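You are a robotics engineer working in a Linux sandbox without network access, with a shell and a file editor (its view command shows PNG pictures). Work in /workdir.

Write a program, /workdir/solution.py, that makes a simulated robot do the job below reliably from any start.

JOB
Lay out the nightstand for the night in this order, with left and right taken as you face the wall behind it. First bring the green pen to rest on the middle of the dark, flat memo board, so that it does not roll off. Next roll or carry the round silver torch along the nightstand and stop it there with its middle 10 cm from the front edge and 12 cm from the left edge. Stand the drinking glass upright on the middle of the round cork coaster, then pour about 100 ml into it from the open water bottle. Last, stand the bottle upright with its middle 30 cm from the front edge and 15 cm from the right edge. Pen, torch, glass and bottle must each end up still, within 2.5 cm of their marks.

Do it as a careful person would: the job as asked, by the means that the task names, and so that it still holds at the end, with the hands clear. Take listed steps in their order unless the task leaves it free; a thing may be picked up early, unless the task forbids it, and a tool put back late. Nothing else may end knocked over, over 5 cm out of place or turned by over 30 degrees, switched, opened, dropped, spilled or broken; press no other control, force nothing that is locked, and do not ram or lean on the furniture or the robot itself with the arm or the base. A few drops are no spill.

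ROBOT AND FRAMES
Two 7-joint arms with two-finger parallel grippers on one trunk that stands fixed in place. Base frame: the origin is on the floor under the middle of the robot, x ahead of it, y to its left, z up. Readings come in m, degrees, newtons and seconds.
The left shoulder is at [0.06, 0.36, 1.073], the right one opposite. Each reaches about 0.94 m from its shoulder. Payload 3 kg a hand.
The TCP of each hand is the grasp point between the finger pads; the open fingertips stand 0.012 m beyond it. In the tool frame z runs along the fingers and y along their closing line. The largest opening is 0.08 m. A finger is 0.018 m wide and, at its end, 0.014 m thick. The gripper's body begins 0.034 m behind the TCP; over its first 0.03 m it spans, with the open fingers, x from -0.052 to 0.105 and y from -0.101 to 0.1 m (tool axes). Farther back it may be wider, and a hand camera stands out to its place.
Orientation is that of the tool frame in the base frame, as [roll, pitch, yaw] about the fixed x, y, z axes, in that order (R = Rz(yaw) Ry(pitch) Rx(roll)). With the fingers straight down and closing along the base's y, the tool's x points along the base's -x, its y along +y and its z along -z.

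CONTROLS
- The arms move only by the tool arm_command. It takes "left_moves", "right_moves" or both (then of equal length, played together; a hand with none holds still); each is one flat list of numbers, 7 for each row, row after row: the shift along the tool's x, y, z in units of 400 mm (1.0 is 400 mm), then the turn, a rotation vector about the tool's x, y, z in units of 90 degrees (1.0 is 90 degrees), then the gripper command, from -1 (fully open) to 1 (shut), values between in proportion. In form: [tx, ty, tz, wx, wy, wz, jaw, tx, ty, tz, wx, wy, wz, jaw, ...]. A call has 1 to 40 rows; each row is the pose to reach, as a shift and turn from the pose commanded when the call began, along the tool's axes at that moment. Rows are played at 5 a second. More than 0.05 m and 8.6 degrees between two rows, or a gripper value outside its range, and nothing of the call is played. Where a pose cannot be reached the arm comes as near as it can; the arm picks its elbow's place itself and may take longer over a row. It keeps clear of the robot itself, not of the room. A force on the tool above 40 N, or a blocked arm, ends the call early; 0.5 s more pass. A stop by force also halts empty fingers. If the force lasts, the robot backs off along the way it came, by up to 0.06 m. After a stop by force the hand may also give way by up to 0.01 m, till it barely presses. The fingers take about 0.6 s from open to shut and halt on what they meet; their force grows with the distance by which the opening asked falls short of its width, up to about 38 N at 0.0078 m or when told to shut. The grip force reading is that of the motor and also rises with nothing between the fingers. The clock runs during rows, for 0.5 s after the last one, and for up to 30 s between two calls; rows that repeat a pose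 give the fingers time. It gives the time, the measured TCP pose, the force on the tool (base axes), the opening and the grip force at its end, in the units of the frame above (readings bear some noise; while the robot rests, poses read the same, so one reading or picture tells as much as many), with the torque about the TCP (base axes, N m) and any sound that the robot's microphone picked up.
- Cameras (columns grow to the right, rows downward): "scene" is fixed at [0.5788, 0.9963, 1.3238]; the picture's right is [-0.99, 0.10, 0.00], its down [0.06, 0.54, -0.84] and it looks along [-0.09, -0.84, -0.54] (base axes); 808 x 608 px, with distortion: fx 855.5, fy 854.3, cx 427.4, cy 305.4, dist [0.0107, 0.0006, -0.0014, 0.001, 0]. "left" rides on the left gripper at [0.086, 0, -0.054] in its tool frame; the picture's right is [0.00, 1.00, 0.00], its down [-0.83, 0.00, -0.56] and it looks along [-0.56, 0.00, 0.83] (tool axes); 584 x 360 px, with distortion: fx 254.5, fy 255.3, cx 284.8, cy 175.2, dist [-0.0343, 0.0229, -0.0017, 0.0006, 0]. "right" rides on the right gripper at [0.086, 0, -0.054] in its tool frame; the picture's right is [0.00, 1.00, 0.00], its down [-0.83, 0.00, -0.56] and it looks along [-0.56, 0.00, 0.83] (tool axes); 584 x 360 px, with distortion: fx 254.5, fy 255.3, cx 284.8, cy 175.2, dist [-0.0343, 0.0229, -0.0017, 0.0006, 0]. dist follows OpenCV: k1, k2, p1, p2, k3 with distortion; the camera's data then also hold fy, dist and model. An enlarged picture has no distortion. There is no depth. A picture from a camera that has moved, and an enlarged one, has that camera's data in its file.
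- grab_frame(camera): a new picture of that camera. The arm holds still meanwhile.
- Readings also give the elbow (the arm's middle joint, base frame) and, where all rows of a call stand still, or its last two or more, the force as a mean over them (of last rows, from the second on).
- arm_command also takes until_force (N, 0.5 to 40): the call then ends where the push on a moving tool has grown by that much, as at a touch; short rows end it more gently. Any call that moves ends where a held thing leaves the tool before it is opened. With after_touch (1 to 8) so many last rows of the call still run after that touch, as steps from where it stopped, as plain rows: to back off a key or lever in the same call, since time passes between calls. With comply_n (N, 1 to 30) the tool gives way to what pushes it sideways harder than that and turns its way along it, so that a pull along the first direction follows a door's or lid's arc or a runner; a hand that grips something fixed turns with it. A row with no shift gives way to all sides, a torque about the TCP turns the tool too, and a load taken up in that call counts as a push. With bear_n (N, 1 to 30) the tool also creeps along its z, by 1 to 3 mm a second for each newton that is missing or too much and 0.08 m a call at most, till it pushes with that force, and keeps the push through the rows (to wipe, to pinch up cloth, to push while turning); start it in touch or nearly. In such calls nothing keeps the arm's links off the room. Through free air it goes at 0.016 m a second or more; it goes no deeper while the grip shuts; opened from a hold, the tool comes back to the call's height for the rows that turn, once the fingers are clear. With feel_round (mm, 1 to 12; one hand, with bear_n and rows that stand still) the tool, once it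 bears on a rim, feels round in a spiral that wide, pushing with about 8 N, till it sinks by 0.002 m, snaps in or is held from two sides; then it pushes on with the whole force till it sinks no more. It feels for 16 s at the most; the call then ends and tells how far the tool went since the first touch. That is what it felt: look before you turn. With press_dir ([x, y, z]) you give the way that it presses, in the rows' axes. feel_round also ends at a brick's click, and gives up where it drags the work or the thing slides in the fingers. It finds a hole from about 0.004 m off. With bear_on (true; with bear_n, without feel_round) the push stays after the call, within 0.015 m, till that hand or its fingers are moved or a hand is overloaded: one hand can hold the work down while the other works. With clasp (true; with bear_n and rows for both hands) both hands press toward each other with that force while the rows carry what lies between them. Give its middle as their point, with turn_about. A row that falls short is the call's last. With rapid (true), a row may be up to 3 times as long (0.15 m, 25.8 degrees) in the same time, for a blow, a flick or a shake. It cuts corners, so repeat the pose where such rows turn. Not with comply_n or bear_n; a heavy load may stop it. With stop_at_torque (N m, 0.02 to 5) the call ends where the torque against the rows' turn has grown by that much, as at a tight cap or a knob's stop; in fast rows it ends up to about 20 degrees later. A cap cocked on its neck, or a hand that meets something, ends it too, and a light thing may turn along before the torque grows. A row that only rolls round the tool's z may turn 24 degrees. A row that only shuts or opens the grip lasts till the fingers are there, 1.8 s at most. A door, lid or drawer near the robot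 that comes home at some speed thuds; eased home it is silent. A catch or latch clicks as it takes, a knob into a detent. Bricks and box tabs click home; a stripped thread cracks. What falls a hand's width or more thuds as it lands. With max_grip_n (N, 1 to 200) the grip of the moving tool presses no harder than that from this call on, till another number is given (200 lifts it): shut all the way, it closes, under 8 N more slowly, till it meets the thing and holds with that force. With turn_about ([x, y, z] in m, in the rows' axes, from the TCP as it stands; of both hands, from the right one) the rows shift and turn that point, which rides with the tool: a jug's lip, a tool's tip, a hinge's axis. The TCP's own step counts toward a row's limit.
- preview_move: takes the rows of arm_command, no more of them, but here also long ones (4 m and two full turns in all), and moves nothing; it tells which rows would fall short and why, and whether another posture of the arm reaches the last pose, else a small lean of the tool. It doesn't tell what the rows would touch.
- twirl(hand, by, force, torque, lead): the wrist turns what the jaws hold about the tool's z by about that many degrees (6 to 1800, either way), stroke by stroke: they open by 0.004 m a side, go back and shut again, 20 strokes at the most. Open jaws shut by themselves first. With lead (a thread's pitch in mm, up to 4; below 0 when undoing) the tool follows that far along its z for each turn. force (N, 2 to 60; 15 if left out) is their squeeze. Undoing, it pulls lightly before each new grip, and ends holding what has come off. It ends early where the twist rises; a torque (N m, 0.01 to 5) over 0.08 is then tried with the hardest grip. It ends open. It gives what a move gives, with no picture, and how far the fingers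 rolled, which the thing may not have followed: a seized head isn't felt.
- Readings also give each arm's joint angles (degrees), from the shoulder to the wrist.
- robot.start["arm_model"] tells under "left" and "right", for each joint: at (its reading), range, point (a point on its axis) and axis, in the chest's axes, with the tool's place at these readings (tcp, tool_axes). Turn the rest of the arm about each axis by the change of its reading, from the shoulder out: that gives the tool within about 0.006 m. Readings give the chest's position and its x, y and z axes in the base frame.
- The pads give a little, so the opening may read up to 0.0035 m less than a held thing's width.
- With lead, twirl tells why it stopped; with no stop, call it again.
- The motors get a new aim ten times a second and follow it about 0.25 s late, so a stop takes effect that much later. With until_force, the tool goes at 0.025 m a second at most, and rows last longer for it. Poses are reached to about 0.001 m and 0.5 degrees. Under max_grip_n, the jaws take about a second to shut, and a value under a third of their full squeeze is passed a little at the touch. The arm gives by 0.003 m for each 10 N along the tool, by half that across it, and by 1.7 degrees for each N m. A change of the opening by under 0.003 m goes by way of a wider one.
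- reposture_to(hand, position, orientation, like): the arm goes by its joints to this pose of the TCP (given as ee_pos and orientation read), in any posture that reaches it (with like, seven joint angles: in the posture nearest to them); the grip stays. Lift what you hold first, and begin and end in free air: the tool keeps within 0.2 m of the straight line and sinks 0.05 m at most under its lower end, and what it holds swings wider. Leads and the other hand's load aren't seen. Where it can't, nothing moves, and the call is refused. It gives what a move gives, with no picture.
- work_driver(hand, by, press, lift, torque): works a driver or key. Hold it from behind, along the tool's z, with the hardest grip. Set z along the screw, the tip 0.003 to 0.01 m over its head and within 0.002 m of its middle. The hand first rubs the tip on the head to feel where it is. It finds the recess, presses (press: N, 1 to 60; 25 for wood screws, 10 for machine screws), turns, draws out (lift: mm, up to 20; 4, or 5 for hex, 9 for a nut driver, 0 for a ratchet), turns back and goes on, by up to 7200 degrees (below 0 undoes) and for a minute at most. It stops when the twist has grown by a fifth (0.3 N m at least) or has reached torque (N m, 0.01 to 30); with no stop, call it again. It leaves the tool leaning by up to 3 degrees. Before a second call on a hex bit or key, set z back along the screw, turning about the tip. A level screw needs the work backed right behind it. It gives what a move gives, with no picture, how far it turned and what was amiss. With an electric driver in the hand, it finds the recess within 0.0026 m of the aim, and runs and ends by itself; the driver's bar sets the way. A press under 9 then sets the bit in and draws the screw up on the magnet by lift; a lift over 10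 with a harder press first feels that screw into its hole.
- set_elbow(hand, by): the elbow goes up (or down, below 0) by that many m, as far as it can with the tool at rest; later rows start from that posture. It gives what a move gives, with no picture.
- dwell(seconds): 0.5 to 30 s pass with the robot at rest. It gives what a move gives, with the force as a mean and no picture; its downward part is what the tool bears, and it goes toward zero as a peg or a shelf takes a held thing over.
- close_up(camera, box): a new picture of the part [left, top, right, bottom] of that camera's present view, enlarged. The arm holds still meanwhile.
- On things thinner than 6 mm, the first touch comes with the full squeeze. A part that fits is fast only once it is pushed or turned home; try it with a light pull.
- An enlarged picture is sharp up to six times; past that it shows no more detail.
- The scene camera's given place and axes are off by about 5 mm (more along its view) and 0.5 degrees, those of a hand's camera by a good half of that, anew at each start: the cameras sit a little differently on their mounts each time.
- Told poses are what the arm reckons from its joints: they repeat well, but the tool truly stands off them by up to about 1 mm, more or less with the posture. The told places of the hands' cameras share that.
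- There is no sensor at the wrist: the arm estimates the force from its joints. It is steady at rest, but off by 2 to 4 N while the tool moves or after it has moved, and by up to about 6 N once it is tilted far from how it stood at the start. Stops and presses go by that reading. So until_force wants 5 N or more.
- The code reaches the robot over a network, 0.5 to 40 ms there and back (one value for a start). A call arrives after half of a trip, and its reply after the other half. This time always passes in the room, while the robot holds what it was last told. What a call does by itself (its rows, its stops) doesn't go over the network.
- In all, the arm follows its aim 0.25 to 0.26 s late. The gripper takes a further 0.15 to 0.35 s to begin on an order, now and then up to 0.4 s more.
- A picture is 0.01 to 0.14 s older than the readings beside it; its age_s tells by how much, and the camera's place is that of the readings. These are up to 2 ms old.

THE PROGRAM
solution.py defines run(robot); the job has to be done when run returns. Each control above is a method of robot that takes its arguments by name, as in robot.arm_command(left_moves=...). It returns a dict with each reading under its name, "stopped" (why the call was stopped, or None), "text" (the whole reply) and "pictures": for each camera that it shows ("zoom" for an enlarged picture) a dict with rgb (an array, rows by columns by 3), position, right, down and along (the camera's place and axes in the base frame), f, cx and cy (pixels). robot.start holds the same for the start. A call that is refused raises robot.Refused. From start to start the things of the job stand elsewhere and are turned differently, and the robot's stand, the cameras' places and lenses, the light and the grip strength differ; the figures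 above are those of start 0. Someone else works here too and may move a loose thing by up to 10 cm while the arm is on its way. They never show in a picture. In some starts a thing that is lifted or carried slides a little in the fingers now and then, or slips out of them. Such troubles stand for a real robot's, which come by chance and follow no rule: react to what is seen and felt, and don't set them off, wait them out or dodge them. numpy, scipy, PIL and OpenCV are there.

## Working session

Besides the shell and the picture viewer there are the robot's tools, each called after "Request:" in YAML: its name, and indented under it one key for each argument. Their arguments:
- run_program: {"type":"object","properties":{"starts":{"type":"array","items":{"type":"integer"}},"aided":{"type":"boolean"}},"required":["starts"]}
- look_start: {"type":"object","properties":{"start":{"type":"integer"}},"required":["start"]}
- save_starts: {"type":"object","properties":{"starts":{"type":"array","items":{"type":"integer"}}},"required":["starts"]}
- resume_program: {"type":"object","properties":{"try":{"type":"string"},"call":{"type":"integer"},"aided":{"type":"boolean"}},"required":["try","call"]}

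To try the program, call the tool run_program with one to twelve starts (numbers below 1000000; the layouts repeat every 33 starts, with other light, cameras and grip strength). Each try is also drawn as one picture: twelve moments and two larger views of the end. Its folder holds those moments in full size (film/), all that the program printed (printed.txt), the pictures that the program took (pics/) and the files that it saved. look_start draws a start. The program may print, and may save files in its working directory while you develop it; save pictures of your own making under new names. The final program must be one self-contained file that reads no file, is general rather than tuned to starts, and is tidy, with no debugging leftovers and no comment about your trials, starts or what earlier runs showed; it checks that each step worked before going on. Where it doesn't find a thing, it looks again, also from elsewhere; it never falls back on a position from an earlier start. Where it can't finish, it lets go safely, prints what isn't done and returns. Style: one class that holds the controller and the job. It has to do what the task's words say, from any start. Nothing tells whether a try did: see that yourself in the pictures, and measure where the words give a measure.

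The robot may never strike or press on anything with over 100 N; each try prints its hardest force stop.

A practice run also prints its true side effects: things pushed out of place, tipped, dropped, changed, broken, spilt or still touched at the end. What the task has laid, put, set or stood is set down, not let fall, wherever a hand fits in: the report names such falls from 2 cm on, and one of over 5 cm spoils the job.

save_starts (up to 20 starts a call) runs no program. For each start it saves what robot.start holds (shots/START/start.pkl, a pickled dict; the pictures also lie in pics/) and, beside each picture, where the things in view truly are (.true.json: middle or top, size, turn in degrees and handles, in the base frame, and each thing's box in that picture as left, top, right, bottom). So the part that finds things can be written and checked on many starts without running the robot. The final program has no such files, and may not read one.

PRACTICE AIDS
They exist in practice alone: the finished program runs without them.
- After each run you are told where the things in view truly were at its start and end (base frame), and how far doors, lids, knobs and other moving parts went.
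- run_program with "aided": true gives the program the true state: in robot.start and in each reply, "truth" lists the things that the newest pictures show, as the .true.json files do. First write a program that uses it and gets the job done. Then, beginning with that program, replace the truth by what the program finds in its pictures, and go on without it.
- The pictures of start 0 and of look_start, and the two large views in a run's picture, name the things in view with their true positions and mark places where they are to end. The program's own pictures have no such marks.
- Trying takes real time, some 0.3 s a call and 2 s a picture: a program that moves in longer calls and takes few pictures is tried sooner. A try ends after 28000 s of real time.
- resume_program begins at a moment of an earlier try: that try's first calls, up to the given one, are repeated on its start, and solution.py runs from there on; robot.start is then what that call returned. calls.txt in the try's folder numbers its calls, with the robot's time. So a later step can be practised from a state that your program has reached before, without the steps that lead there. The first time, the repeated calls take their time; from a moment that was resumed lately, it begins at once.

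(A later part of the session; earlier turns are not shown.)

View /workdir/dev/m1.png

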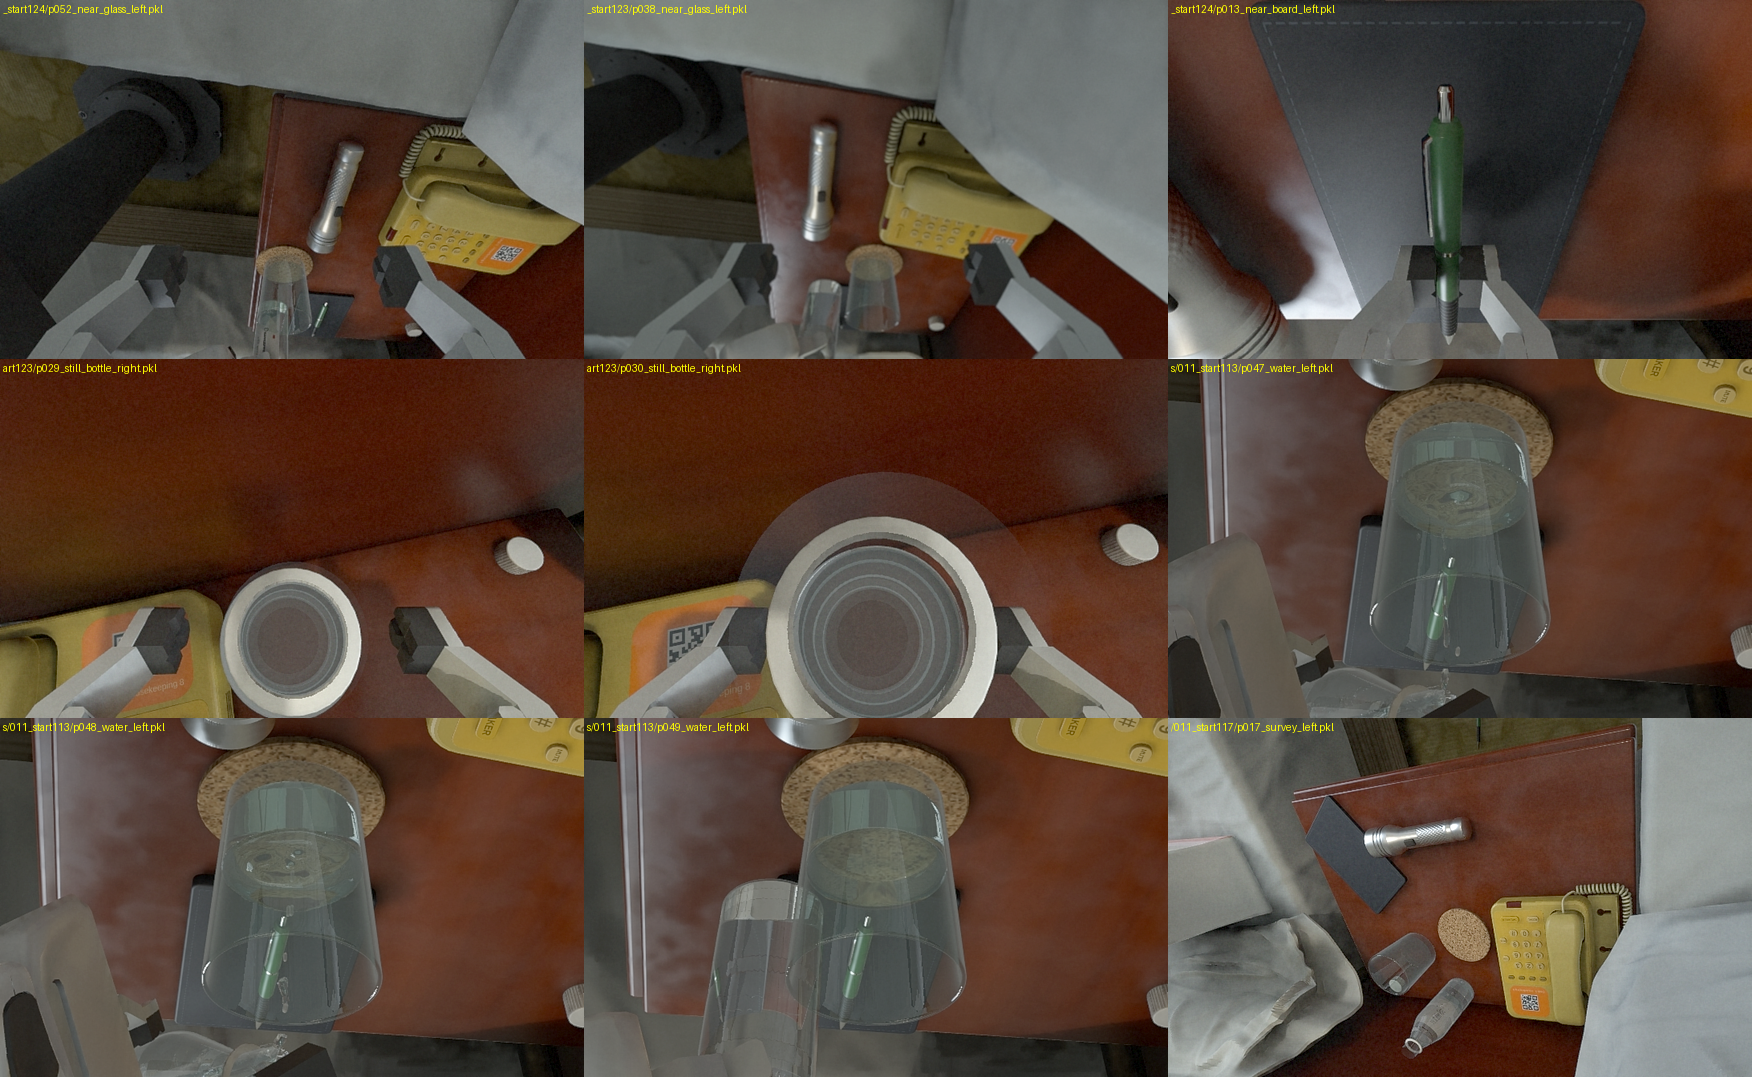

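```bash
cd /workdir/dev; ls; ls parts; wc -l parts/*; cat parts/00_head.py parts/10_geom.py
```

```text
__pycache__
all.txt
base.py
build.sh
buildlog.sh
bundle.py
carve.npz
carve.py
col.py
d1.txt
d2.txt
data.py
dbg.py
dbg2.py
digest.py
dry.sh
fake.py
jig.txt
job_dry.py
kin.py
lg.py
m1.png
m2.png
mont.py
mounts.pkl
mounts0.pkl
mounts1.pkl
parts
parts_v1
pourcalc.py
pt.py
rect.py
summ.py
t1.py
t2.py
t3.py
t4.py
t5.py
t6.py
t7.py
t8.py
t9.py
tr.py
unwrap.py
00_head.py
05_log.py
10_geom.py
20_plan.py
30_ctrl.py
40_see.py
41_aided.py
42_see.py
45_pour.py
46_pourtest.py
50_job.py
60_collect.py
70_logged.py
  123 parts/00_head.py
    8 parts/05_log.py
  214 parts/10_geom.py
  206 parts/20_plan.py
   71 parts/30_ctrl.py
   25 parts/40_see.py
   56 parts/41_aided.py
  262 parts/42_see.py
   94 parts/45_pour.py
   70 parts/46_pourtest.py
  166 parts/50_job.py
   23 parts/60_collect.py
   89 parts/70_logged.py
 1407 total
"""Lays out a nightstand: pen on the memo board, torch on its mark, glass on the coaster, a pour, bottle on its mark.

A pose is [x, y, z, heading, pitch, lean_x, lean_y] in m and degrees: the fingers point straight down, are pitched
toward the heading and then leaned by a level rotation vector. A thing is [x, y, z of its foot, yaw]. Places on the
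nightstand (u, v) count from the middle of its front edge, u toward the wall and v to the left.
"""
from collections import namedtuple
from contextlib import suppress
from itertools import product

import cv2
import numpy as np
from scipy.ndimage import gaussian_filter1d, map_coordinates
from scipy.optimize import least_squares
from scipy.spatial.transform import Rotation

HANDS = ('left', 'right')
OTHER = {'left': 'right', 'right': 'left'}
HEADINGS = {'left': (-225, 95), 'right': (-95, 225)}
# Poses from which the hands overlook the nightstand, counted from its front edge; they wait at the first pair.
STATIONS = [{'left': [0.09, 0.3, 0.99, -10, 0, -20, 0], 'right': [0.09, -0.27, 1.0, 10, 0, 20, 0]},
            {'left': [0.07, 0.19, 1.0, -5, 0, -8, 0], 'right': [0.07, -0.16, 1.0, 5, 0, 8, 0]},
            {'left': [0.17, 0.24, 0.98, -10, -18, -14, 0], 'right': [0.17, -0.2, 0.98, 10, -18, 14, 0]}]
WIDE = 0.08

TOP, DEPTH, WIDTH = 0.55, 0.40, 0.55
MARKS = {'torch': (0.10, WIDTH / 2 - 0.12), 'bottle': (0.30, 0.15 - WIDTH / 2)}
RESTS_ON = {'pen': 'board', 'glass': 'coaster'}
STEPS = ('pen', 'torch', 'glass', 'pour', 'bottle')
ON_MARK, MOST_GOES = 0.015, 16
POUR_ML, POUR_SLACK = 100, 15
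GLASS_FLOOR, GLASS_BORE, GLASS_TAPER = 0.01, 0.0325, 0.0485    # inside: height, radius there, and its growth with height
TILT_YIELD = ((66, 74, 78, 82, 86), (0, 35, 62, 102, 145))    # ml that have run out of the bottle at these tilts

# Round things: places along the axis and the radius at each. Lying ones have their axis at the given height.
PROFILES = {
    'pen': ([-0.071, -0.054, 0.072], [0.001, 0.005, 0.005]),
    'torch': ([-0.083, -0.04, -0.025, 0.083], [0.022, 0.022, 0.0155, 0.0155]),
    'coaster': ([0, 0.006], [0.05, 0.05]),
    'glass': ([0, 0.092], [0.0355, 0.04]),
    'bottle': ([0, 0.108, 0.12, 0.131, 0.142, 0.152, 0.157, 0.1595, 0.162, 0.175],
               [0.028, 0.028, 0.0255, 0.021, 0.017, 0.0135, 0.0125, 0.0152, 0.0124, 0.0124]),
}
LYING = {'pen': 0.006, 'torch': 0.0205}
SAG = {'torch': 0.05}    # its thin end lies lower
BOARD = (0.11, 0.172)
THICKNESS = {'board': 0.007, 'coaster': 0.006}

# How the round things show: for each part its cue, its profile, and whether each of its two ends has an edge.
PARTS = {
    'pen': [('green', ([-0.018, 0.061], [0.004, 0.004]), (1, 1)), ('grey', ([-0.052, -0.02], [0.004, 0.0045]), (0, 0)),
            ('light', ([-0.068, -0.054], [0.002, 0.0035]), (0, 0))],
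    'torch': [('grey', ([-0.083, -0.04, -0.025, 0.082], [0.0212, 0.0212, 0.0153, 0.0153]), (1, 1))],
    'coaster': [('cork', PROFILES['coaster'], (1, 1))],
    'glass': [('grey', PROFILES['glass'], (1, 1))],
    'bottle': [('grey', ([0, 0.108, 0.12, 0.131, 0.152], [0.0287, 0.0287, 0.026, 0.0217, 0.014]), (1, 0)),
               ('light', ([0.158, 0.16], [0.0152, 0.0152]), (1, 1))],
}
# Straight edges that tell where the nightstand is and how the cameras sit: its top and the switch plate over it in
# (u, v, z), and a finger's dark pad in the tool frame.
TOP_EDGES = [[(0.001, -0.26, 0.535), (0.001, 0.26, 0.535)], [(0.02, -0.274, 0.546), (0.22, -0.274, 0.546)],
             [(0.02, 0.276, 0.546), (0.17, 0.276, 0.546)]]
PLATE_EDGES = [[(0.402, -0.14, 0.778), (0.402, 0.22, 0.778)], [(0.406, -0.14, 0.866), (0.406, 0.22, 0.866)],
               [(0.404, -0.147, 0.785), (0.404, -0.147, 0.86)], [(0.404, 0.2235, 0.785), (0.404, 0.2235, 0.86)]]
PAD_EDGES = [[(0.009, 0.041, 0.0102), (0.009, 0.048, 0.0102)], [(0.009, 0.0495, 0.008), (0.009, 0.0495, -0.005)],
             [(0.009, 0.0463, -0.0075), (0.009, 0.0398, -0.014)]]

# How well pictures must agree with a thing: at a new place, at a place where it was seen before, and from near by.
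SURE, SURE_AGAIN, STILL_THERE = 0.6, 0.35, -1
SURE_NEAR = {'board': 0.33, 'coaster': 0.45, 'pen': 0.6, 'torch': 0.42, 'bottle': 0.45, 'glass': 0.55}

# Kinds of hold: the squeeze in N, and the least and greatest opening that tell of a good one.
HOLDS = {'pen': (25, 0.005, 0.0135), 'torch': (40, 0.024, 0.036), 'rim': (40, 0.0004, 0.009),
         'neck': (40, 0.02, 0.037), 'body': (40, 0.049, 0.059)}
# Grips to try on each thing: kind, opening on the way in, and how unwelcome it is. A fence drags and does not hold.
GRIPS = {
    'pen': (('pen', 0.026, 0), ('pen', 0.018, 1.5), ('fence', 0.033, 3), ('fence', 0.044, 3)),
    'torch': (('torch', 0.052, 0), ('torch', 0.042, 1.5)),
    'glass': (('rim', 0.026, 0),),
    'bottle': (('neck', 0.056, 0), ('neck', 0.044, 1.5), ('body', WIDE, 1)),
}

# What stands round the things, as blocks (low corner, high corner, slanted faces as normal and point) in (u, v, z).
FURNITURE = [
    ((0.408, -2, 0), (2, 2, 2), []),                                                         # wall
    ((0.397, -0.16, 0.765), (2, 0.3, 0.88), []),                                             # light switches
    ((0.19, 0.065, 0), (0.39, 0.26, 2), [((-0.113, 0, 1), (0.216, 0, 0.583))]),              # telephone
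    ((0.203, 0.161, 0), (0.38, 0.211, 2), [((-0.113, 0, 1), (0.203, 0, 0.614))]),            # its handset
    ((0.176, 0.185, 0), (0.2, 0.28, 0.59), []),                                              # its cord
    ((0.352, -0.213, 0), (0.388, -0.177, 0.567), []),                                        # the bottle's lid
    ((0.22, -2, 0), (2, -0.19, 0.9), [((-0.66, 0.75, 0), (0.343, -0.19, 0))]),               # right pillow
    ((0.205, 0.205, 0), (2, 2, 0.97), [((-0.913, 0, 0.407), (0.205, 0, 0.58))]),             # left pillow
    ((-2, 0.28, 0), (2, 2, 0.575), []),                                                      # left bed
    ((-2, -2, 0), (2, -0.3, 0.575), []),                                                     # right bed
    ((-0.02, -2, 0), (0.22, -0.42, 0.95), []),                                               # bag on the bed
    ((-0.2, -2, 0), (0.2, -0.52, 1.09), []),                                                 # its handles
]
STAND = ((-2, -0.5, 0), (0.165, 0.5, 0.74), [])
# Gaps that a plan may leave: the least of all, the least without a last resort's price, and more than it ever needs.
GRAZE, SAFE, ROOMY = -0.003, 0.002, 0.02
LAST_RESORT = 25

Plan = namedtuple('Plan', 'cost name hand grip purpose pours way entry')


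class NightstandJob:
    def __init__(self, robot):
        self.robot = robot
        self.state = robot.start
        self.chains = {hand: self.read_chain(hand) for hand in HANDS}
        self.pose = {hand: self.read_pose(hand) for hand in HANDS}
        self.opening = {hand: WIDE for hand in HANDS}
        self.postures = {}
        self.origin = np.array([0.38, 0.0, 0.0])
        self.mounts = {hand: np.zeros(6) for hand in HANDS}
        self.white = {}
        self.things = {}
        self.unseen = list(SURE_NEAR)
        self.doubted = {}
        self.detours = dict.fromkeys(GRIPS, 0)
        self.held = None
        self.poured = 0.0

    # ---------------------------------------------------------------- poses and kinematics

    @staticmethod
    def rotation(pose):
        pose = np.asarray(pose, float)
        flat = np.radians(pose.reshape(-1, 7))
        zero = np.zeros(len(flat))
        turn = (Rotation.from_rotvec(np.c_[zero, zero, flat[:, 3]]) * Rotation.from_rotvec(np.c_[flat[:, 5:], zero])
                * Rotation.from_rotvec(np.c_[zero, -flat[:, 4], zero]))
        return (turn.as_matrix() * [-1, 1, -1]).reshape(*pose.shape[:-1], 3, 3)

    @staticmethod
    def shifted(pose, by):
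        pose = np.array(pose, float)
        pose[..., :3] += by
        return pose

    @staticmethod
    def spun(vectors, degrees):
        """Vectors turned about the upright axis."""
        vectors, cos, sin = np.asarray(vectors, float), np.cos(np.radians(degrees)), np.sin(np.radians(degrees))
        x, y, z = np.moveaxis(vectors, -1, 0)
        return np.stack(np.broadcast_arrays(cos * x - sin * y, sin * x + cos * y, z), -1)

    @staticmethod
    def sampled(waypoints, step, turn):
        """Paths (..., waypoint, 7) filled in so that no step is longer than given."""
        waypoints = np.asarray(waypoints, float)
        rows = [waypoints[..., :1, :]]
        for k in range(waypoints.shape[-2] - 1):
            start = waypoints[..., k:k + 1, :]
            change = waypoints[..., k + 1:k + 2, :] - start
            count = int(np.ceil(max(np.linalg.norm(change[..., :3], axis=-1).max() / step,
                                    np.linalg.norm(change[..., 3:], axis=-1).max() / turn, 1)))
            rows.append(start + change * np.arange(1, count + 1)[:, None] / count)
        return np.concatenate(rows, -2)

    def measured(self, hand):
        turn = Rotation.from_euler('xyz', self.state[hand + '_orientation'], degrees=True)
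        return np.array(self.state[hand + '_ee_pos']), turn.as_matrix()

    def joints(self, hand):
        return np.radians(self.state[hand + '_joint angles'])

    def read_pose(self, hand):
        place, turn = self.measured(hand)
        heading, lean, pitch = Rotation.from_matrix(turn * [-1, 1, -1]).as_euler('ZXY', degrees=True)
        return np.r_[place, heading, -pitch, lean, 0]

    def read_chain(self, hand):
        model, chest = self.robot.start['arm_model'][hand], np.array(self.robot.start['chest position'])
        axes = np.array(model['axis']) / np.linalg.norm(model['axis'], axis=1)[:, None]
        return dict(at=np.radians(model['at']), range=np.radians(model['range']), points=model['point'] + chest,
                    axes=axes, cross=np.array([np.cross(np.eye(3), axis) for axis in axes]), tcp=model['tcp'] + chest,
                    tool=Rotation.from_matrix(np.transpose(model['tool_axes'])).as_matrix())

    def forward(self, hand, angles):
        """Tool place and axes, and each joint's point and axis, for a batch of postures."""
        chain = self.chains[hand]
        turn, shift = np.tile(np.eye(3), (len(angles), 1, 1)), np.zeros((len(angles), 3))
        points, axes = np.empty((2, len(angles), 7, 3))
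        for j, cross in enumerate(chain['cross']):
            points[:, j], axes[:, j] = turn @ chain['points'][j] + shift, turn @ chain['axes'][j]
            angle = (angles[:, j] - chain['at'][j])[:, None, None]
            turn = turn @ (np.eye(3) + np.sin(angle) * cross + (1 - np.cos(angle)) * (cross @ cross))
            shift = points[:, j] - turn @ chain['points'][j]
        return turn @ chain['tcp'] + shift, turn @ chain['tool'], points, axes

    def trace(self, hand, paths):
        """Follows paths from the present posture. Gives each one's ease (degrees left to the nearest joint limit,
        stretched elbow or wrist flip; below zero it cannot be followed) and the arm's spheres along it."""
        low, high = self.chains[hand]['range'].T.copy()
        low[3] = np.radians(40)
        angles = np.tile(self.joints(hand), (len(paths), 1))
        turns, ease, spheres = self.rotation(paths), np.full(len(paths), 30.0), []
        for k in range(paths.shape[1]):
            before = angles
            for _ in range(3):
                place, turn, points, axes = self.forward(hand, angles)
                jacobian = np.concatenate([np.cross(axes, place[:, None] - points), axes], 2)
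                error = np.c_[paths[:, k, :3] - place,
                              Rotation.from_matrix(turns[:, k] @ turn.transpose(0, 2, 1)).as_rotvec()]
                normal = jacobian.transpose(0, 2, 1) @ jacobian + 1e-4 * np.eye(6)
                angles = angles + (jacobian @ np.linalg.solve(normal, error[..., None]))[..., 0]
            if k:
                spare = np.degrees(np.minimum(angles - low, high - angles).min(1))
                ease = np.minimum.reduce([ease, spare, 45 - np.degrees(np.abs(angles - before).max(1))])
                ease[np.linalg.norm(error[:, :3], axis=1) > 0.003] = -30
            spheres.append(self.arm_spheres(points, axes))
        return ease, np.stack(spheres, 1)

    # ---------------------------------------------------------------- shapes and clearance

    @staticmethod
    def arm_spheres(points, axes):
        """Wrist, forearm and elbow as spheres (x, y, z, radius)."""
        along, aside, radius = np.array([[0, 0, 0.2, 0.4, 0.6, 0.8, 1], [0, 0.08, 0.07, 0.045, 0, 0, 0],
                                         [0.06, 0.055, 0.055, 0.06, 0.075, 0.08, 0.08]])[..., None]
        centres = points[:, 5:6] + along * (points[:, 3:4] - points[:, 5:6]) + aside * axes[:, 5:6]
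        return np.concatenate([centres, np.broadcast_to(radius, (len(points), 7, 1))], 2)

    @staticmethod
    def finger_spheres(opening):
        return np.array([(x, side * (opening / 2 + out * thick), z, 0) for x, side, out, (z, thick) in product(
            (-0.009, 0.009), (-1, 1), (0, 1), ((0.012, 0.014), (-0.009, 0.0145), (-0.022, 0.021), (-0.034, 0.0265)))])

    @staticmethod
    def hand_spheres():
        """The hand without its fingers, in the tool frame: palm, the box on its back, camera, mount and wrist."""
        outline = ((0.007, -0.035), (0.02, -0.035), (0.023, -0.047), (0.026, -0.06), (0.03, -0.08), (0.032, -0.1))
        palm = [(side * x, y, z, 0) for side, (x, z), y in product((-1, 1), outline, np.linspace(-0.1, 0.1, 15))]
        box = product((-0.052, -0.035), (-0.016, 0, 0.016), (-0.044, -0.066, -0.088), (0,))
        camera = [(0.086 - 0.56 * a - 0.83 * b, y, -0.054 + 0.83 * a - 0.56 * b, 0)
                  for a, b, y in product(*[(-0.0135, 0.0135)] * 3)]
        rest = [(0.086, 0, -0.054, 0.0135), (0.068, 0, -0.07, 0.009), (0.05, 0, -0.085, 0.009),
                (0, 0, -0.13, 0.046), (0, 0, -0.175, 0.05), (0, 0, -0.225, 0.052),
                (0, 0.06, -0.125, 0.03), (0, -0.06, -0.125, 0.03)]
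        return np.array(palm + list(box) + camera + rest)

    @staticmethod
    def axis_frame(name, thing):
        """Origin of a round thing's profile and its axes, the last of them along its length."""
        cos, sin = np.cos(np.radians(thing[3])), np.sin(np.radians(thing[3]))
        if name in LYING:
            return thing[:3] + [0, 0, LYING[name]], np.array([[-sin, cos, 0], [0, 0, 1], [cos, sin, 0]])
        return thing[:3], np.eye(3)

    def surface(self, name, thing, around=12):
        """Points on the skin of a round thing."""
        places, radii = PROFILES[name]
        along = np.linspace(places[0], places[-1], 10)[:, None]
        angle, radius = np.arange(around) * 2 * np.pi / around, np.interp(along, places, radii)
        local = np.stack(np.broadcast_arrays(radius * np.cos(angle), radius * np.sin(angle), along), -1)
        origin, axes = self.axis_frame(name, thing)
        return origin + local.reshape(-1, 3) @ axes

    def distance(self, name, thing, points):
        """About how far points lie outside a round thing."""
        (places, radii), (origin, axes) = PROFILES[name], self.axis_frame(name, thing)
        x, y, along = np.moveaxis((points - origin) @ axes.T, -1, 0)
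        return np.maximum.reduce([np.hypot(x, y) - np.interp(along, places, radii),
                                  along - places[-1], places[0] - along])

    def overhang(self, name, points):
        """How far points lie beside the board or the coaster, seen from above."""
        local = self.spun(points - self.things[name][:3], -self.things[name][3])[..., :2]
        if name == 'board':
            return (np.abs(local) - np.divide(BOARD, 2)).max(-1)
        return np.linalg.norm(local, axis=-1) - PROFILES[name][1][0]

    @staticmethod
    def top(name):
        return TOP + THICKNESS[name]

    @staticmethod
    def block_distance(block, points):
        low, high, faces = block
        gaps = [np.maximum(low[k] - points[..., k], points[..., k] - high[k]) for k in range(3)]
        gaps += [(points - point) @ (normal / np.linalg.norm(normal)) for normal, point in faces]
        return np.maximum.reduce(gaps)

    def obstacles(self, skip):
        """Distance functions of everything in the room but the things named."""
        def flat(gap):
            return np.where(gap < 0.001, gap, gap + ROOMY)    # flat tops may be skimmed

        found = [lambda p, block=block: self.block_distance(block, p - self.origin) for block in FURNITURE]
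        found += [lambda p: self.block_distance(STAND, p), lambda p: flat(p[..., 2] - TOP)]
        for name in set(self.things) - set(skip):
            if name in RESTS_ON.values():
                found.append(lambda p, name=name: flat(np.maximum(self.overhang(name, p) - 0.003, p[..., 2] - self.top(name))))
            else:
                found.append(lambda p, name=name: self.distance(name, self.things[name], p))
        return found

    def clearance(self, poses, spheres, obstacles):
        """The least gap, up to ROOMY, between spheres that ride on the tool and the obstacles, for each pose."""
        flat = np.reshape(poses, (-1, 7))
        turns, least = self.rotation(flat), np.full(len(flat), ROOMY)
        cell = np.unique(np.floor(spheres[:, :3] / 0.07 + 0.5), axis=0, return_inverse=True)[1].ravel()
        for group in (spheres[cell == k] for k in range(cell.max() + 1)):
            middle = group[:, :3].mean(0)
            reach = 1.2 * (np.linalg.norm(group[:, :3] - middle, axis=1) + group[:, 3]).max()
            centres = flat[:, :3] + turns @ middle
            for gap in obstacles:
                near = np.flatnonzero(gap(centres) - reach < ROOMY)
                if len(near):
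                    points = flat[near, None, :3] + group[:, :3] @ turns[near].transpose(0, 2, 1)
                    least[near] = np.minimum(least[near], (gap(points) - group[:, 3]).min(1))
        return least.reshape(np.shape(poses)[:-1])

    def tool_spheres(self, opening):
        return np.vstack([self.hand_spheres(), self.finger_spheres(opening)])

    def eased_obstacles(self, name):
        """The obstacles to a thing itself: what it already stands close to counts as farther off."""
        skin = self.surface(name, self.things[name]) + (0, 0, 0.004)
        return [lambda p, gap=gap, ease=max(0.013 - gap(skin).min(), 0): gap(p) + ease for gap in self.obstacles({name})]

    def arm_clearance(self, hand, paths, spheres, obstacles):
        """The least gap of the arm to the obstacles, and of arm and hand to the other arm, for each path."""
        least = np.min([(gap(spheres[..., :3]) - spheres[..., 3]).min((1, 2)) for gap in obstacles], 0)
        place, turn, points, axes = self.forward(OTHER[hand], self.joints(OTHER[hand])[None])
        bulk = np.array([(0, -0.055, -0.06, 0.075), (0, 0.055, -0.06, 0.075), (0.06, 0, -0.06, 0.05),
                         (0, 0, -0.19, 0.07)])
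        theirs = np.r_[self.arm_spheres(points, axes)[0], np.c_[place + bulk[:, :3] @ turn[0].T, bulk[:, 3]]]
        centres = paths[..., None, :3] + bulk[:, :3] @ np.swapaxes(self.rotation(paths), -1, -2)
        ours = np.concatenate([centres, spheres[..., :3]], 2)
        radii = np.r_[bulk[:, 3], spheres[0, 0, :, 3]]
        for sphere in theirs:
            gaps = np.linalg.norm(ours - sphere[:3], axis=-1) - radii - sphere[3]
            least = np.minimum(least, gaps.min((1, 2)) - 0.015)
        return np.minimum(least, ROOMY)
```

```bash
cd /workdir/dev; cat parts/20_plan.py
```

```text
    # ---------------------------------------------------------------- planning

    @staticmethod
    def tightness(gap, least=GRAZE):
        return np.where(gap < least, np.inf, 12 * (1 - np.minimum(gap, ROOMY) / ROOMY) ** 3 + LAST_RESORT * (gap < SAFE))

    def best_of(self, hand, options, costs, bodies, checked=slice(None), least=GRAZE):
        """Of ways given by waypoints, the cheapest that the arm can follow and whose checked part leaves room for
        the bodies (each its spheres and their obstacles). Gives its cost and its index, or None for that."""
        def room(poses):
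            return np.min([self.clearance(poses, *body).min(1) for body in bodies], 0)

        best, order = (np.inf, None), np.flatnonzero(np.isfinite(costs))
        if not len(order):
            return best
        bounds = np.full(len(costs), np.inf)
        bounds[order] = costs[order] + self.tightness(room(options[order][:, checked]), least)
        order = np.argsort(bounds)[:min(np.isfinite(bounds).sum(), 1200)]
        for batch in (order[k:k + 60] for k in range(0, len(order), 60)):
            if bounds[batch[0]] >= best[0] - 0.1:
                break
            gap = room(self.sampled(options[batch][:, checked], 0.012, 6))
            fine = costs[batch] + self.tightness(gap, least) < best[0]
            if not fine.any():
                continue
            batch, paths = batch[fine], self.sampled(options[batch[fine]], 0.06, 12)
            ease, arm = self.trace(hand, paths)
            gap = np.minimum(gap[fine], self.arm_clearance(hand, paths, arm, bodies[0][1]))
            scores = costs[batch] + self.tightness(gap, least) + self.strain(ease)
            if scores.min() < best[0]:
                best = scores.min(), batch[scores.argmin()]
        return best

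    @staticmethod
    def strain(ease):
        return np.where(ease < 3, np.inf, 3 * (np.maximum(15 - ease, 0) / 12) ** 2)

    def ways(self, start, ends):
        """A few ways of the empty hand from a pose to each of some poses, straight or through free air, and their lengths."""
        start, ends = np.broadcast_arrays(start, ends)
        options = [np.stack([start, start, ends, ends], 1)]
        for height, keep in ((0.82, 1), (0.86, 0), (0.86, 0.6)):
            vias = np.stack([start, ends], 1)
            vias[..., 0] = np.minimum(vias[..., 0], self.origin[0] + (0.25 if keep == 1 else 0.15))
            vias[..., 2] = np.maximum(vias[..., 2], height)
            vias[..., 4:] *= keep
            options.append(np.concatenate([start[:, None], vias, ends[:, None]], 1))
        options = np.stack(options, 1)
        steps = np.diff(options, axis=2)
        lengths = np.maximum(np.linalg.norm(steps[..., :3], axis=-1), np.linalg.norm(steps[..., 3:], axis=-1) / 200)
        return options, lengths.sum(2)

    def way_in(self, grasps):
        """For grasp poses: the pose to look from, the pose just above, and the grasp."""
        above = self.shifted(grasps, (0, 0, 0.025))
        return np.stack([self.shifted(above, -0.06 * self.rotation(grasps)[..., 2]), above, grasps], -2)

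    def grasps(self, hand, name, grip):
        """The poses in which a hand could hold a thing, and how awkward each is."""
        thing, (low, high), (kind, opening), rows = self.things[name], HEADINGS[hand], grip, []
        lengthwise = [thing[3] + flip for flip in range(-360, 361, 180) if low <= thing[3] + flip <= high]
        around, level = np.arange(low, high + 1, 10), np.arange(138, 241, 6) * (1 if hand == 'right' else -1)
        if kind in ('pen', 'fence'):
            askew = (0,) if kind == 'pen' else (-15, 15, -30, 30) if opening < 0.04 else (-45, 45)
            for heading, along, pitch, lean, skew in product(lengthwise, np.arange(-3, 3) * 0.015, (0, -12, 12, -24, -35),
                                                             (0, -4, 4), askew):
                tilt, bank = np.radians([abs(pitch), abs(lean)])
                height = 0.0015 + 0.012 * np.cos(tilt) + 0.009 * np.sin(tilt) + (opening / 2 + 0.014) * np.sin(bank)
                rows.append([*self.spun([along, 0, height], thing[3]), heading + skew, pitch, lean, 0,
                             (along / 0.03) ** 2 + (pitch / 25) ** 2 + (lean / 3.5) ** 2 + (skew / 45) ** 2])
        elif kind == 'torch':
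            for heading, along, pitch, lean in product(lengthwise, (0.021, 0.034), (0, -12, 12, -24, -35),
                                                       (0, -6, 6, -12, 12)):
                rows.append([*self.spun([along, 0, 0.022 + abs(lean) / 6000], thing[3]), heading, pitch, lean, 0,
                             (along - 0.021) * 60 + (pitch / 30) ** 2 + (lean / 15) ** 2])
        elif kind == 'rim':
            for heading, side, pitch in product(around, (-1, 1), (0, -15, 15, -28, 28, -38, 38)):
                rows.append([*self.spun([0, side * 0.0377, 0.083], heading), heading, pitch, -2.5 * side, 0,
                             (pitch / 28) ** 2])
        elif kind == 'neck':
            for heading, pitch in [*product(around, (0, -15, 15, -30, 30, -45, 42)), *product(level, (-58, -70, -78))]:
                rows.append([*self.spun([0.002 * (pitch < -50), 0, 0.16], heading), heading, pitch, 0, 0, (pitch / 40) ** 2])
        else:
            for heading, dip in product(level, (20, 26, 32)):
                rows.append([*self.spun([0.003, 0, 0.099], heading), heading, dip - 90, 0, 0, (dip / 30) ** 2])
        rows = np.array(rows)
        return self.shifted(rows[:, :7], thing[:3]), rows[:, 7]

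    def mark(self, name):
        """Where a thing is to end: the middle of its foot."""
        if name in MARKS:
            return self.origin + [*MARKS[name], TOP]
        return np.r_[self.things[RESTS_ON[name]][:2], self.top(RESTS_ON[name])]

    def targets(self, name, purpose):
        """Places to set a thing down as [x, y, z, turn], and how unwelcome each is."""
        thing = self.things[name]
        if purpose == 'back':
            return np.r_[thing[:3], 0][None], np.zeros(1)
        if purpose == 'mark':
            turns = np.arange(-120, 121, 15.0)
            costs = (turns / 120) ** 2
            if name in LYING:
                lengthwise = 90 + (self.things['board'][3] if name == 'pen' else 0)
                turns = np.clip(turns[2:-2] + (lengthwise - thing[3] + 90) % 180 - 90, -135, 135)
                costs = (turns / 120) ** 2 + 3 * np.sin(np.radians(thing[3] + turns - lengthwise)) ** 2
            return np.c_[np.tile(self.mark(name), (len(turns), 1)), turns], costs
        behind = name == 'bottle' and self.miss('glass') < 0.03
        handy = self.origin + ((0.24, -0.15, TOP) if behind else (0.075, -0.045, TOP))
        if purpose == 'drag':
            spots = thing[:3] + self.spun(np.outer((-0.085, -0.06, -0.035, 0.035, 0.06, 0.085), (0, 1, 0)), thing[3])
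            turns, costs = (0,), np.abs(spots - handy)[:, 0] * 40
            costs[spots[:, 0] < self.origin[0] + 0.06] = np.inf
        else:
            spots = self.origin + list(product(np.arange(0.06, 0.33, 0.03), np.arange(-0.18, 0.19, 0.03), (TOP,)))
            turns, costs = (0, -45, 45, -90, 90), np.linalg.norm(spots - handy, axis=1) * 20
            costs[np.linalg.norm(spots - self.mark(name), axis=1) < 0.05] = np.inf
            costs[np.linalg.norm(spots - thing[:3], axis=1) < 0.05] = np.inf
        skins = spots[:, None] + self.surface(name, thing) - thing[:3] + (0, 0, 0.004)
        costs = costs + self.tightness(np.min([gap(skins).min(1) for gap in self.eased_obstacles(name)], 0), 0.008)
        chosen = [k for k in np.argsort(costs)[:8] if np.isfinite(costs[k])]
        return (np.array([[*spots[k], turn] for k in chosen for turn in turns]).reshape(-1, 4),
                np.array([costs[k] + (turn / 120) ** 2 for k in chosen for turn in turns]))

    def placings(self, name, grasps, grip, purpose):
        """For each grasp and target: the hand's pose at the target, and its cost with the room that is left there."""
        thing, (targets, costs) = self.things[name], self.targets(name, purpose)
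        poses = np.repeat(grasps[:, None], len(targets), 1)
        poses[..., :3] = targets[:, :3] + self.spun(grasps[:, None, :3] - thing[:3], targets[:, 3])
        poses[..., 3] += targets[:, 3]
        gap = self.clearance(self.way_in(poses), self.tool_spheres(grip[1]), self.obstacles({name})).min(-1)
        skins = np.array([self.surface(name, target + [0, 0, 0.004, thing[3]]) for target in targets])
        room = np.min([distance(skins).min(1) for distance in self.eased_obstacles(name)], 0)
        return poses, costs + self.tightness(gap) + self.tightness(room, SAFE) / 2

    def plan_grasp(self, hand, name, grip, purpose):
        """The best way for a hand to take a thing so that it can also set it down: cost, way there, way in."""
        grasps, costs = self.grasps(hand, name, grip)
        tool, entries = self.tool_spheres(grip[1]), self.sampled(self.way_in(grasps), 0.03, 10)
        costs = costs + self.tightness(self.clearance(entries, tool, self.obstacles({name})).min(1))
        chosen = [k for k in np.argsort(costs)[:160] if np.isfinite(costs[k])]
        if not chosen or not len(self.targets(name, purpose)[0]):
            return np.inf, None, None
        grasps, costs, entries = grasps[chosen], costs[chosen], self.way_in(grasps[chosen])
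        places, place_costs = self.placings(name, grasps, grip, purpose)
        ways, lengths = self.ways(self.pose[hand], entries[:, 0])
        ranked = np.argsort(place_costs, 1)[:, :4]
        g, w, p = np.indices((len(grasps), ways.shape[1], ranked.shape[1])).reshape(3, -1)
        p = ranked[g, p]
        options = np.concatenate([ways[g, w], entries[g, 2:], self.way_in(places[g, p])[:, ::-2]], 1)
        costs = costs[g] + place_costs[g, p] + lengths[g, w] + (lengths[g, 0] > 0.04)
        cost, k = self.best_of(hand, options, costs, [(self.tool_spheres(WIDE), self.obstacles(()))], slice(4))
        return (cost, None, None) if k is None else (cost, ways[g[k], w[k]], entries[g[k]])

    def plan_fetch(self, name, hands, aim):
        """The best plan for a thing, if any: straight to its mark if that goes well, else to a handier place first."""
        choices, best = [], None
        for (kind, opening, extra), hand in product(GRIPS[name], hands):
            pours = (aim, kind, hand) == ('pour', 'body', 'right')
            if aim == 'mark' or pours:
                choices.append((extra, hand, (kind, opening), 'drag' if kind == 'fence' else 'mark', pours))
            if kind != 'fence':
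                choices.append((extra + 6 + 4 * self.detours[name] * (not pours), hand, (kind, opening), 'aside', pours))
        for extra, hand, grip, purpose, pours in sorted(choices):
            if not best or extra < best.cost - 2:
                cost, way, entry = self.plan_grasp(hand, name, grip, purpose)
                if cost + extra < (best.cost if best else np.inf):
                    best = Plan(cost + extra, name, hand, grip, purpose, pours, way, entry)
        if best: print(f'  plan {name}: {best[2:5]} cost {best[0]:.1f} pose', np.round(best.entry[2] - np.r_[self.things[name][:3], 0, 0, 0, 0], 3).tolist())  # DEV
        return best

    def loaded_bodies(self, hand):
        """The hand and the thing that it holds, each as spheres in the tool frame with what they must keep off."""
        name, grasp = self.held
        skin = (self.surface(name, self.things[name]) - grasp[:3]) @ self.rotation(grasp)
        return [(self.tool_spheres(self.state[hand + '_gripper_width']), self.obstacles({name})),
                (np.c_[skin, np.zeros(len(skin))], self.eased_obstacles(name))]

    def plan_carry(self, hand, ends, costs, tails):
        """A low and roomy way of the held thing to above one of the end poses, from which its tail can follow."""
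        name, grasp = self.held
        start, level = self.pose[hand], grasp[2] - self.things[name][2] + self.top('board')
        grid = np.array(list(product(np.arange(0.04, 0.37, 0.04), np.arange(-0.2, 0.21, 0.04), (0,))))
        grid += self.origin + start[:3] * (1, 1, 0) - self.foot(hand)[:3] * (1, 1, 0)
        options, prices, picks = [], [], []
        for k, rise in product(np.argsort(costs)[:4], (0.011 if name in LYING else 0.015, 0.026, 0.045, 0.075, 0.11)):
            first, last = start.copy(), ends[k].copy()
            first[2] = last[2] = level + rise
            places = np.r_[[first[:3], (first + last)[:3] / 2, last[:3]], grid + (0, 0, level + rise)]
            out, back = (np.linalg.norm(places - end[:3], axis=1) for end in (first, last))
            for n in np.flatnonzero(out + back < out[2] + 0.14):
                for share in (0, 1) if n in (0, 2) else (out[n] / (out[n] + back[n] + 1e-6),):
                    options.append([start, first, np.r_[places[n], (first + share * (last - first))[3:]], last, *tails[k]])
                    prices.append(costs[k] + 80 * rise + 6 * (out[n] + back[n]) + 0.2 * (n != 1))
                    picks.append(k)
        options = np.array(options)
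        cost, best = self.best_of(hand, options, np.array(prices), self.loaded_bodies(hand), slice(1, 4))
        if best is not None: print(f'  carry {name}: cost {cost:.1f} rise {options[best, 1, 2] - level:.3f} turn {options[best, 3, 3] - grasp[3]:.0f}')  # DEV
        return None if best is None else (options[best, :4], picks[best])

    def foot(self, hand):
        """Where the held thing is now, while the hand has only been turned about the upright."""
        name, grasp = self.held
        turn = self.pose[hand][3] - grasp[3]
        return np.r_[self.pose[hand][:3] + self.spun(self.things[name][:3] - grasp[:3], turn), self.things[name][3] + turn]
```

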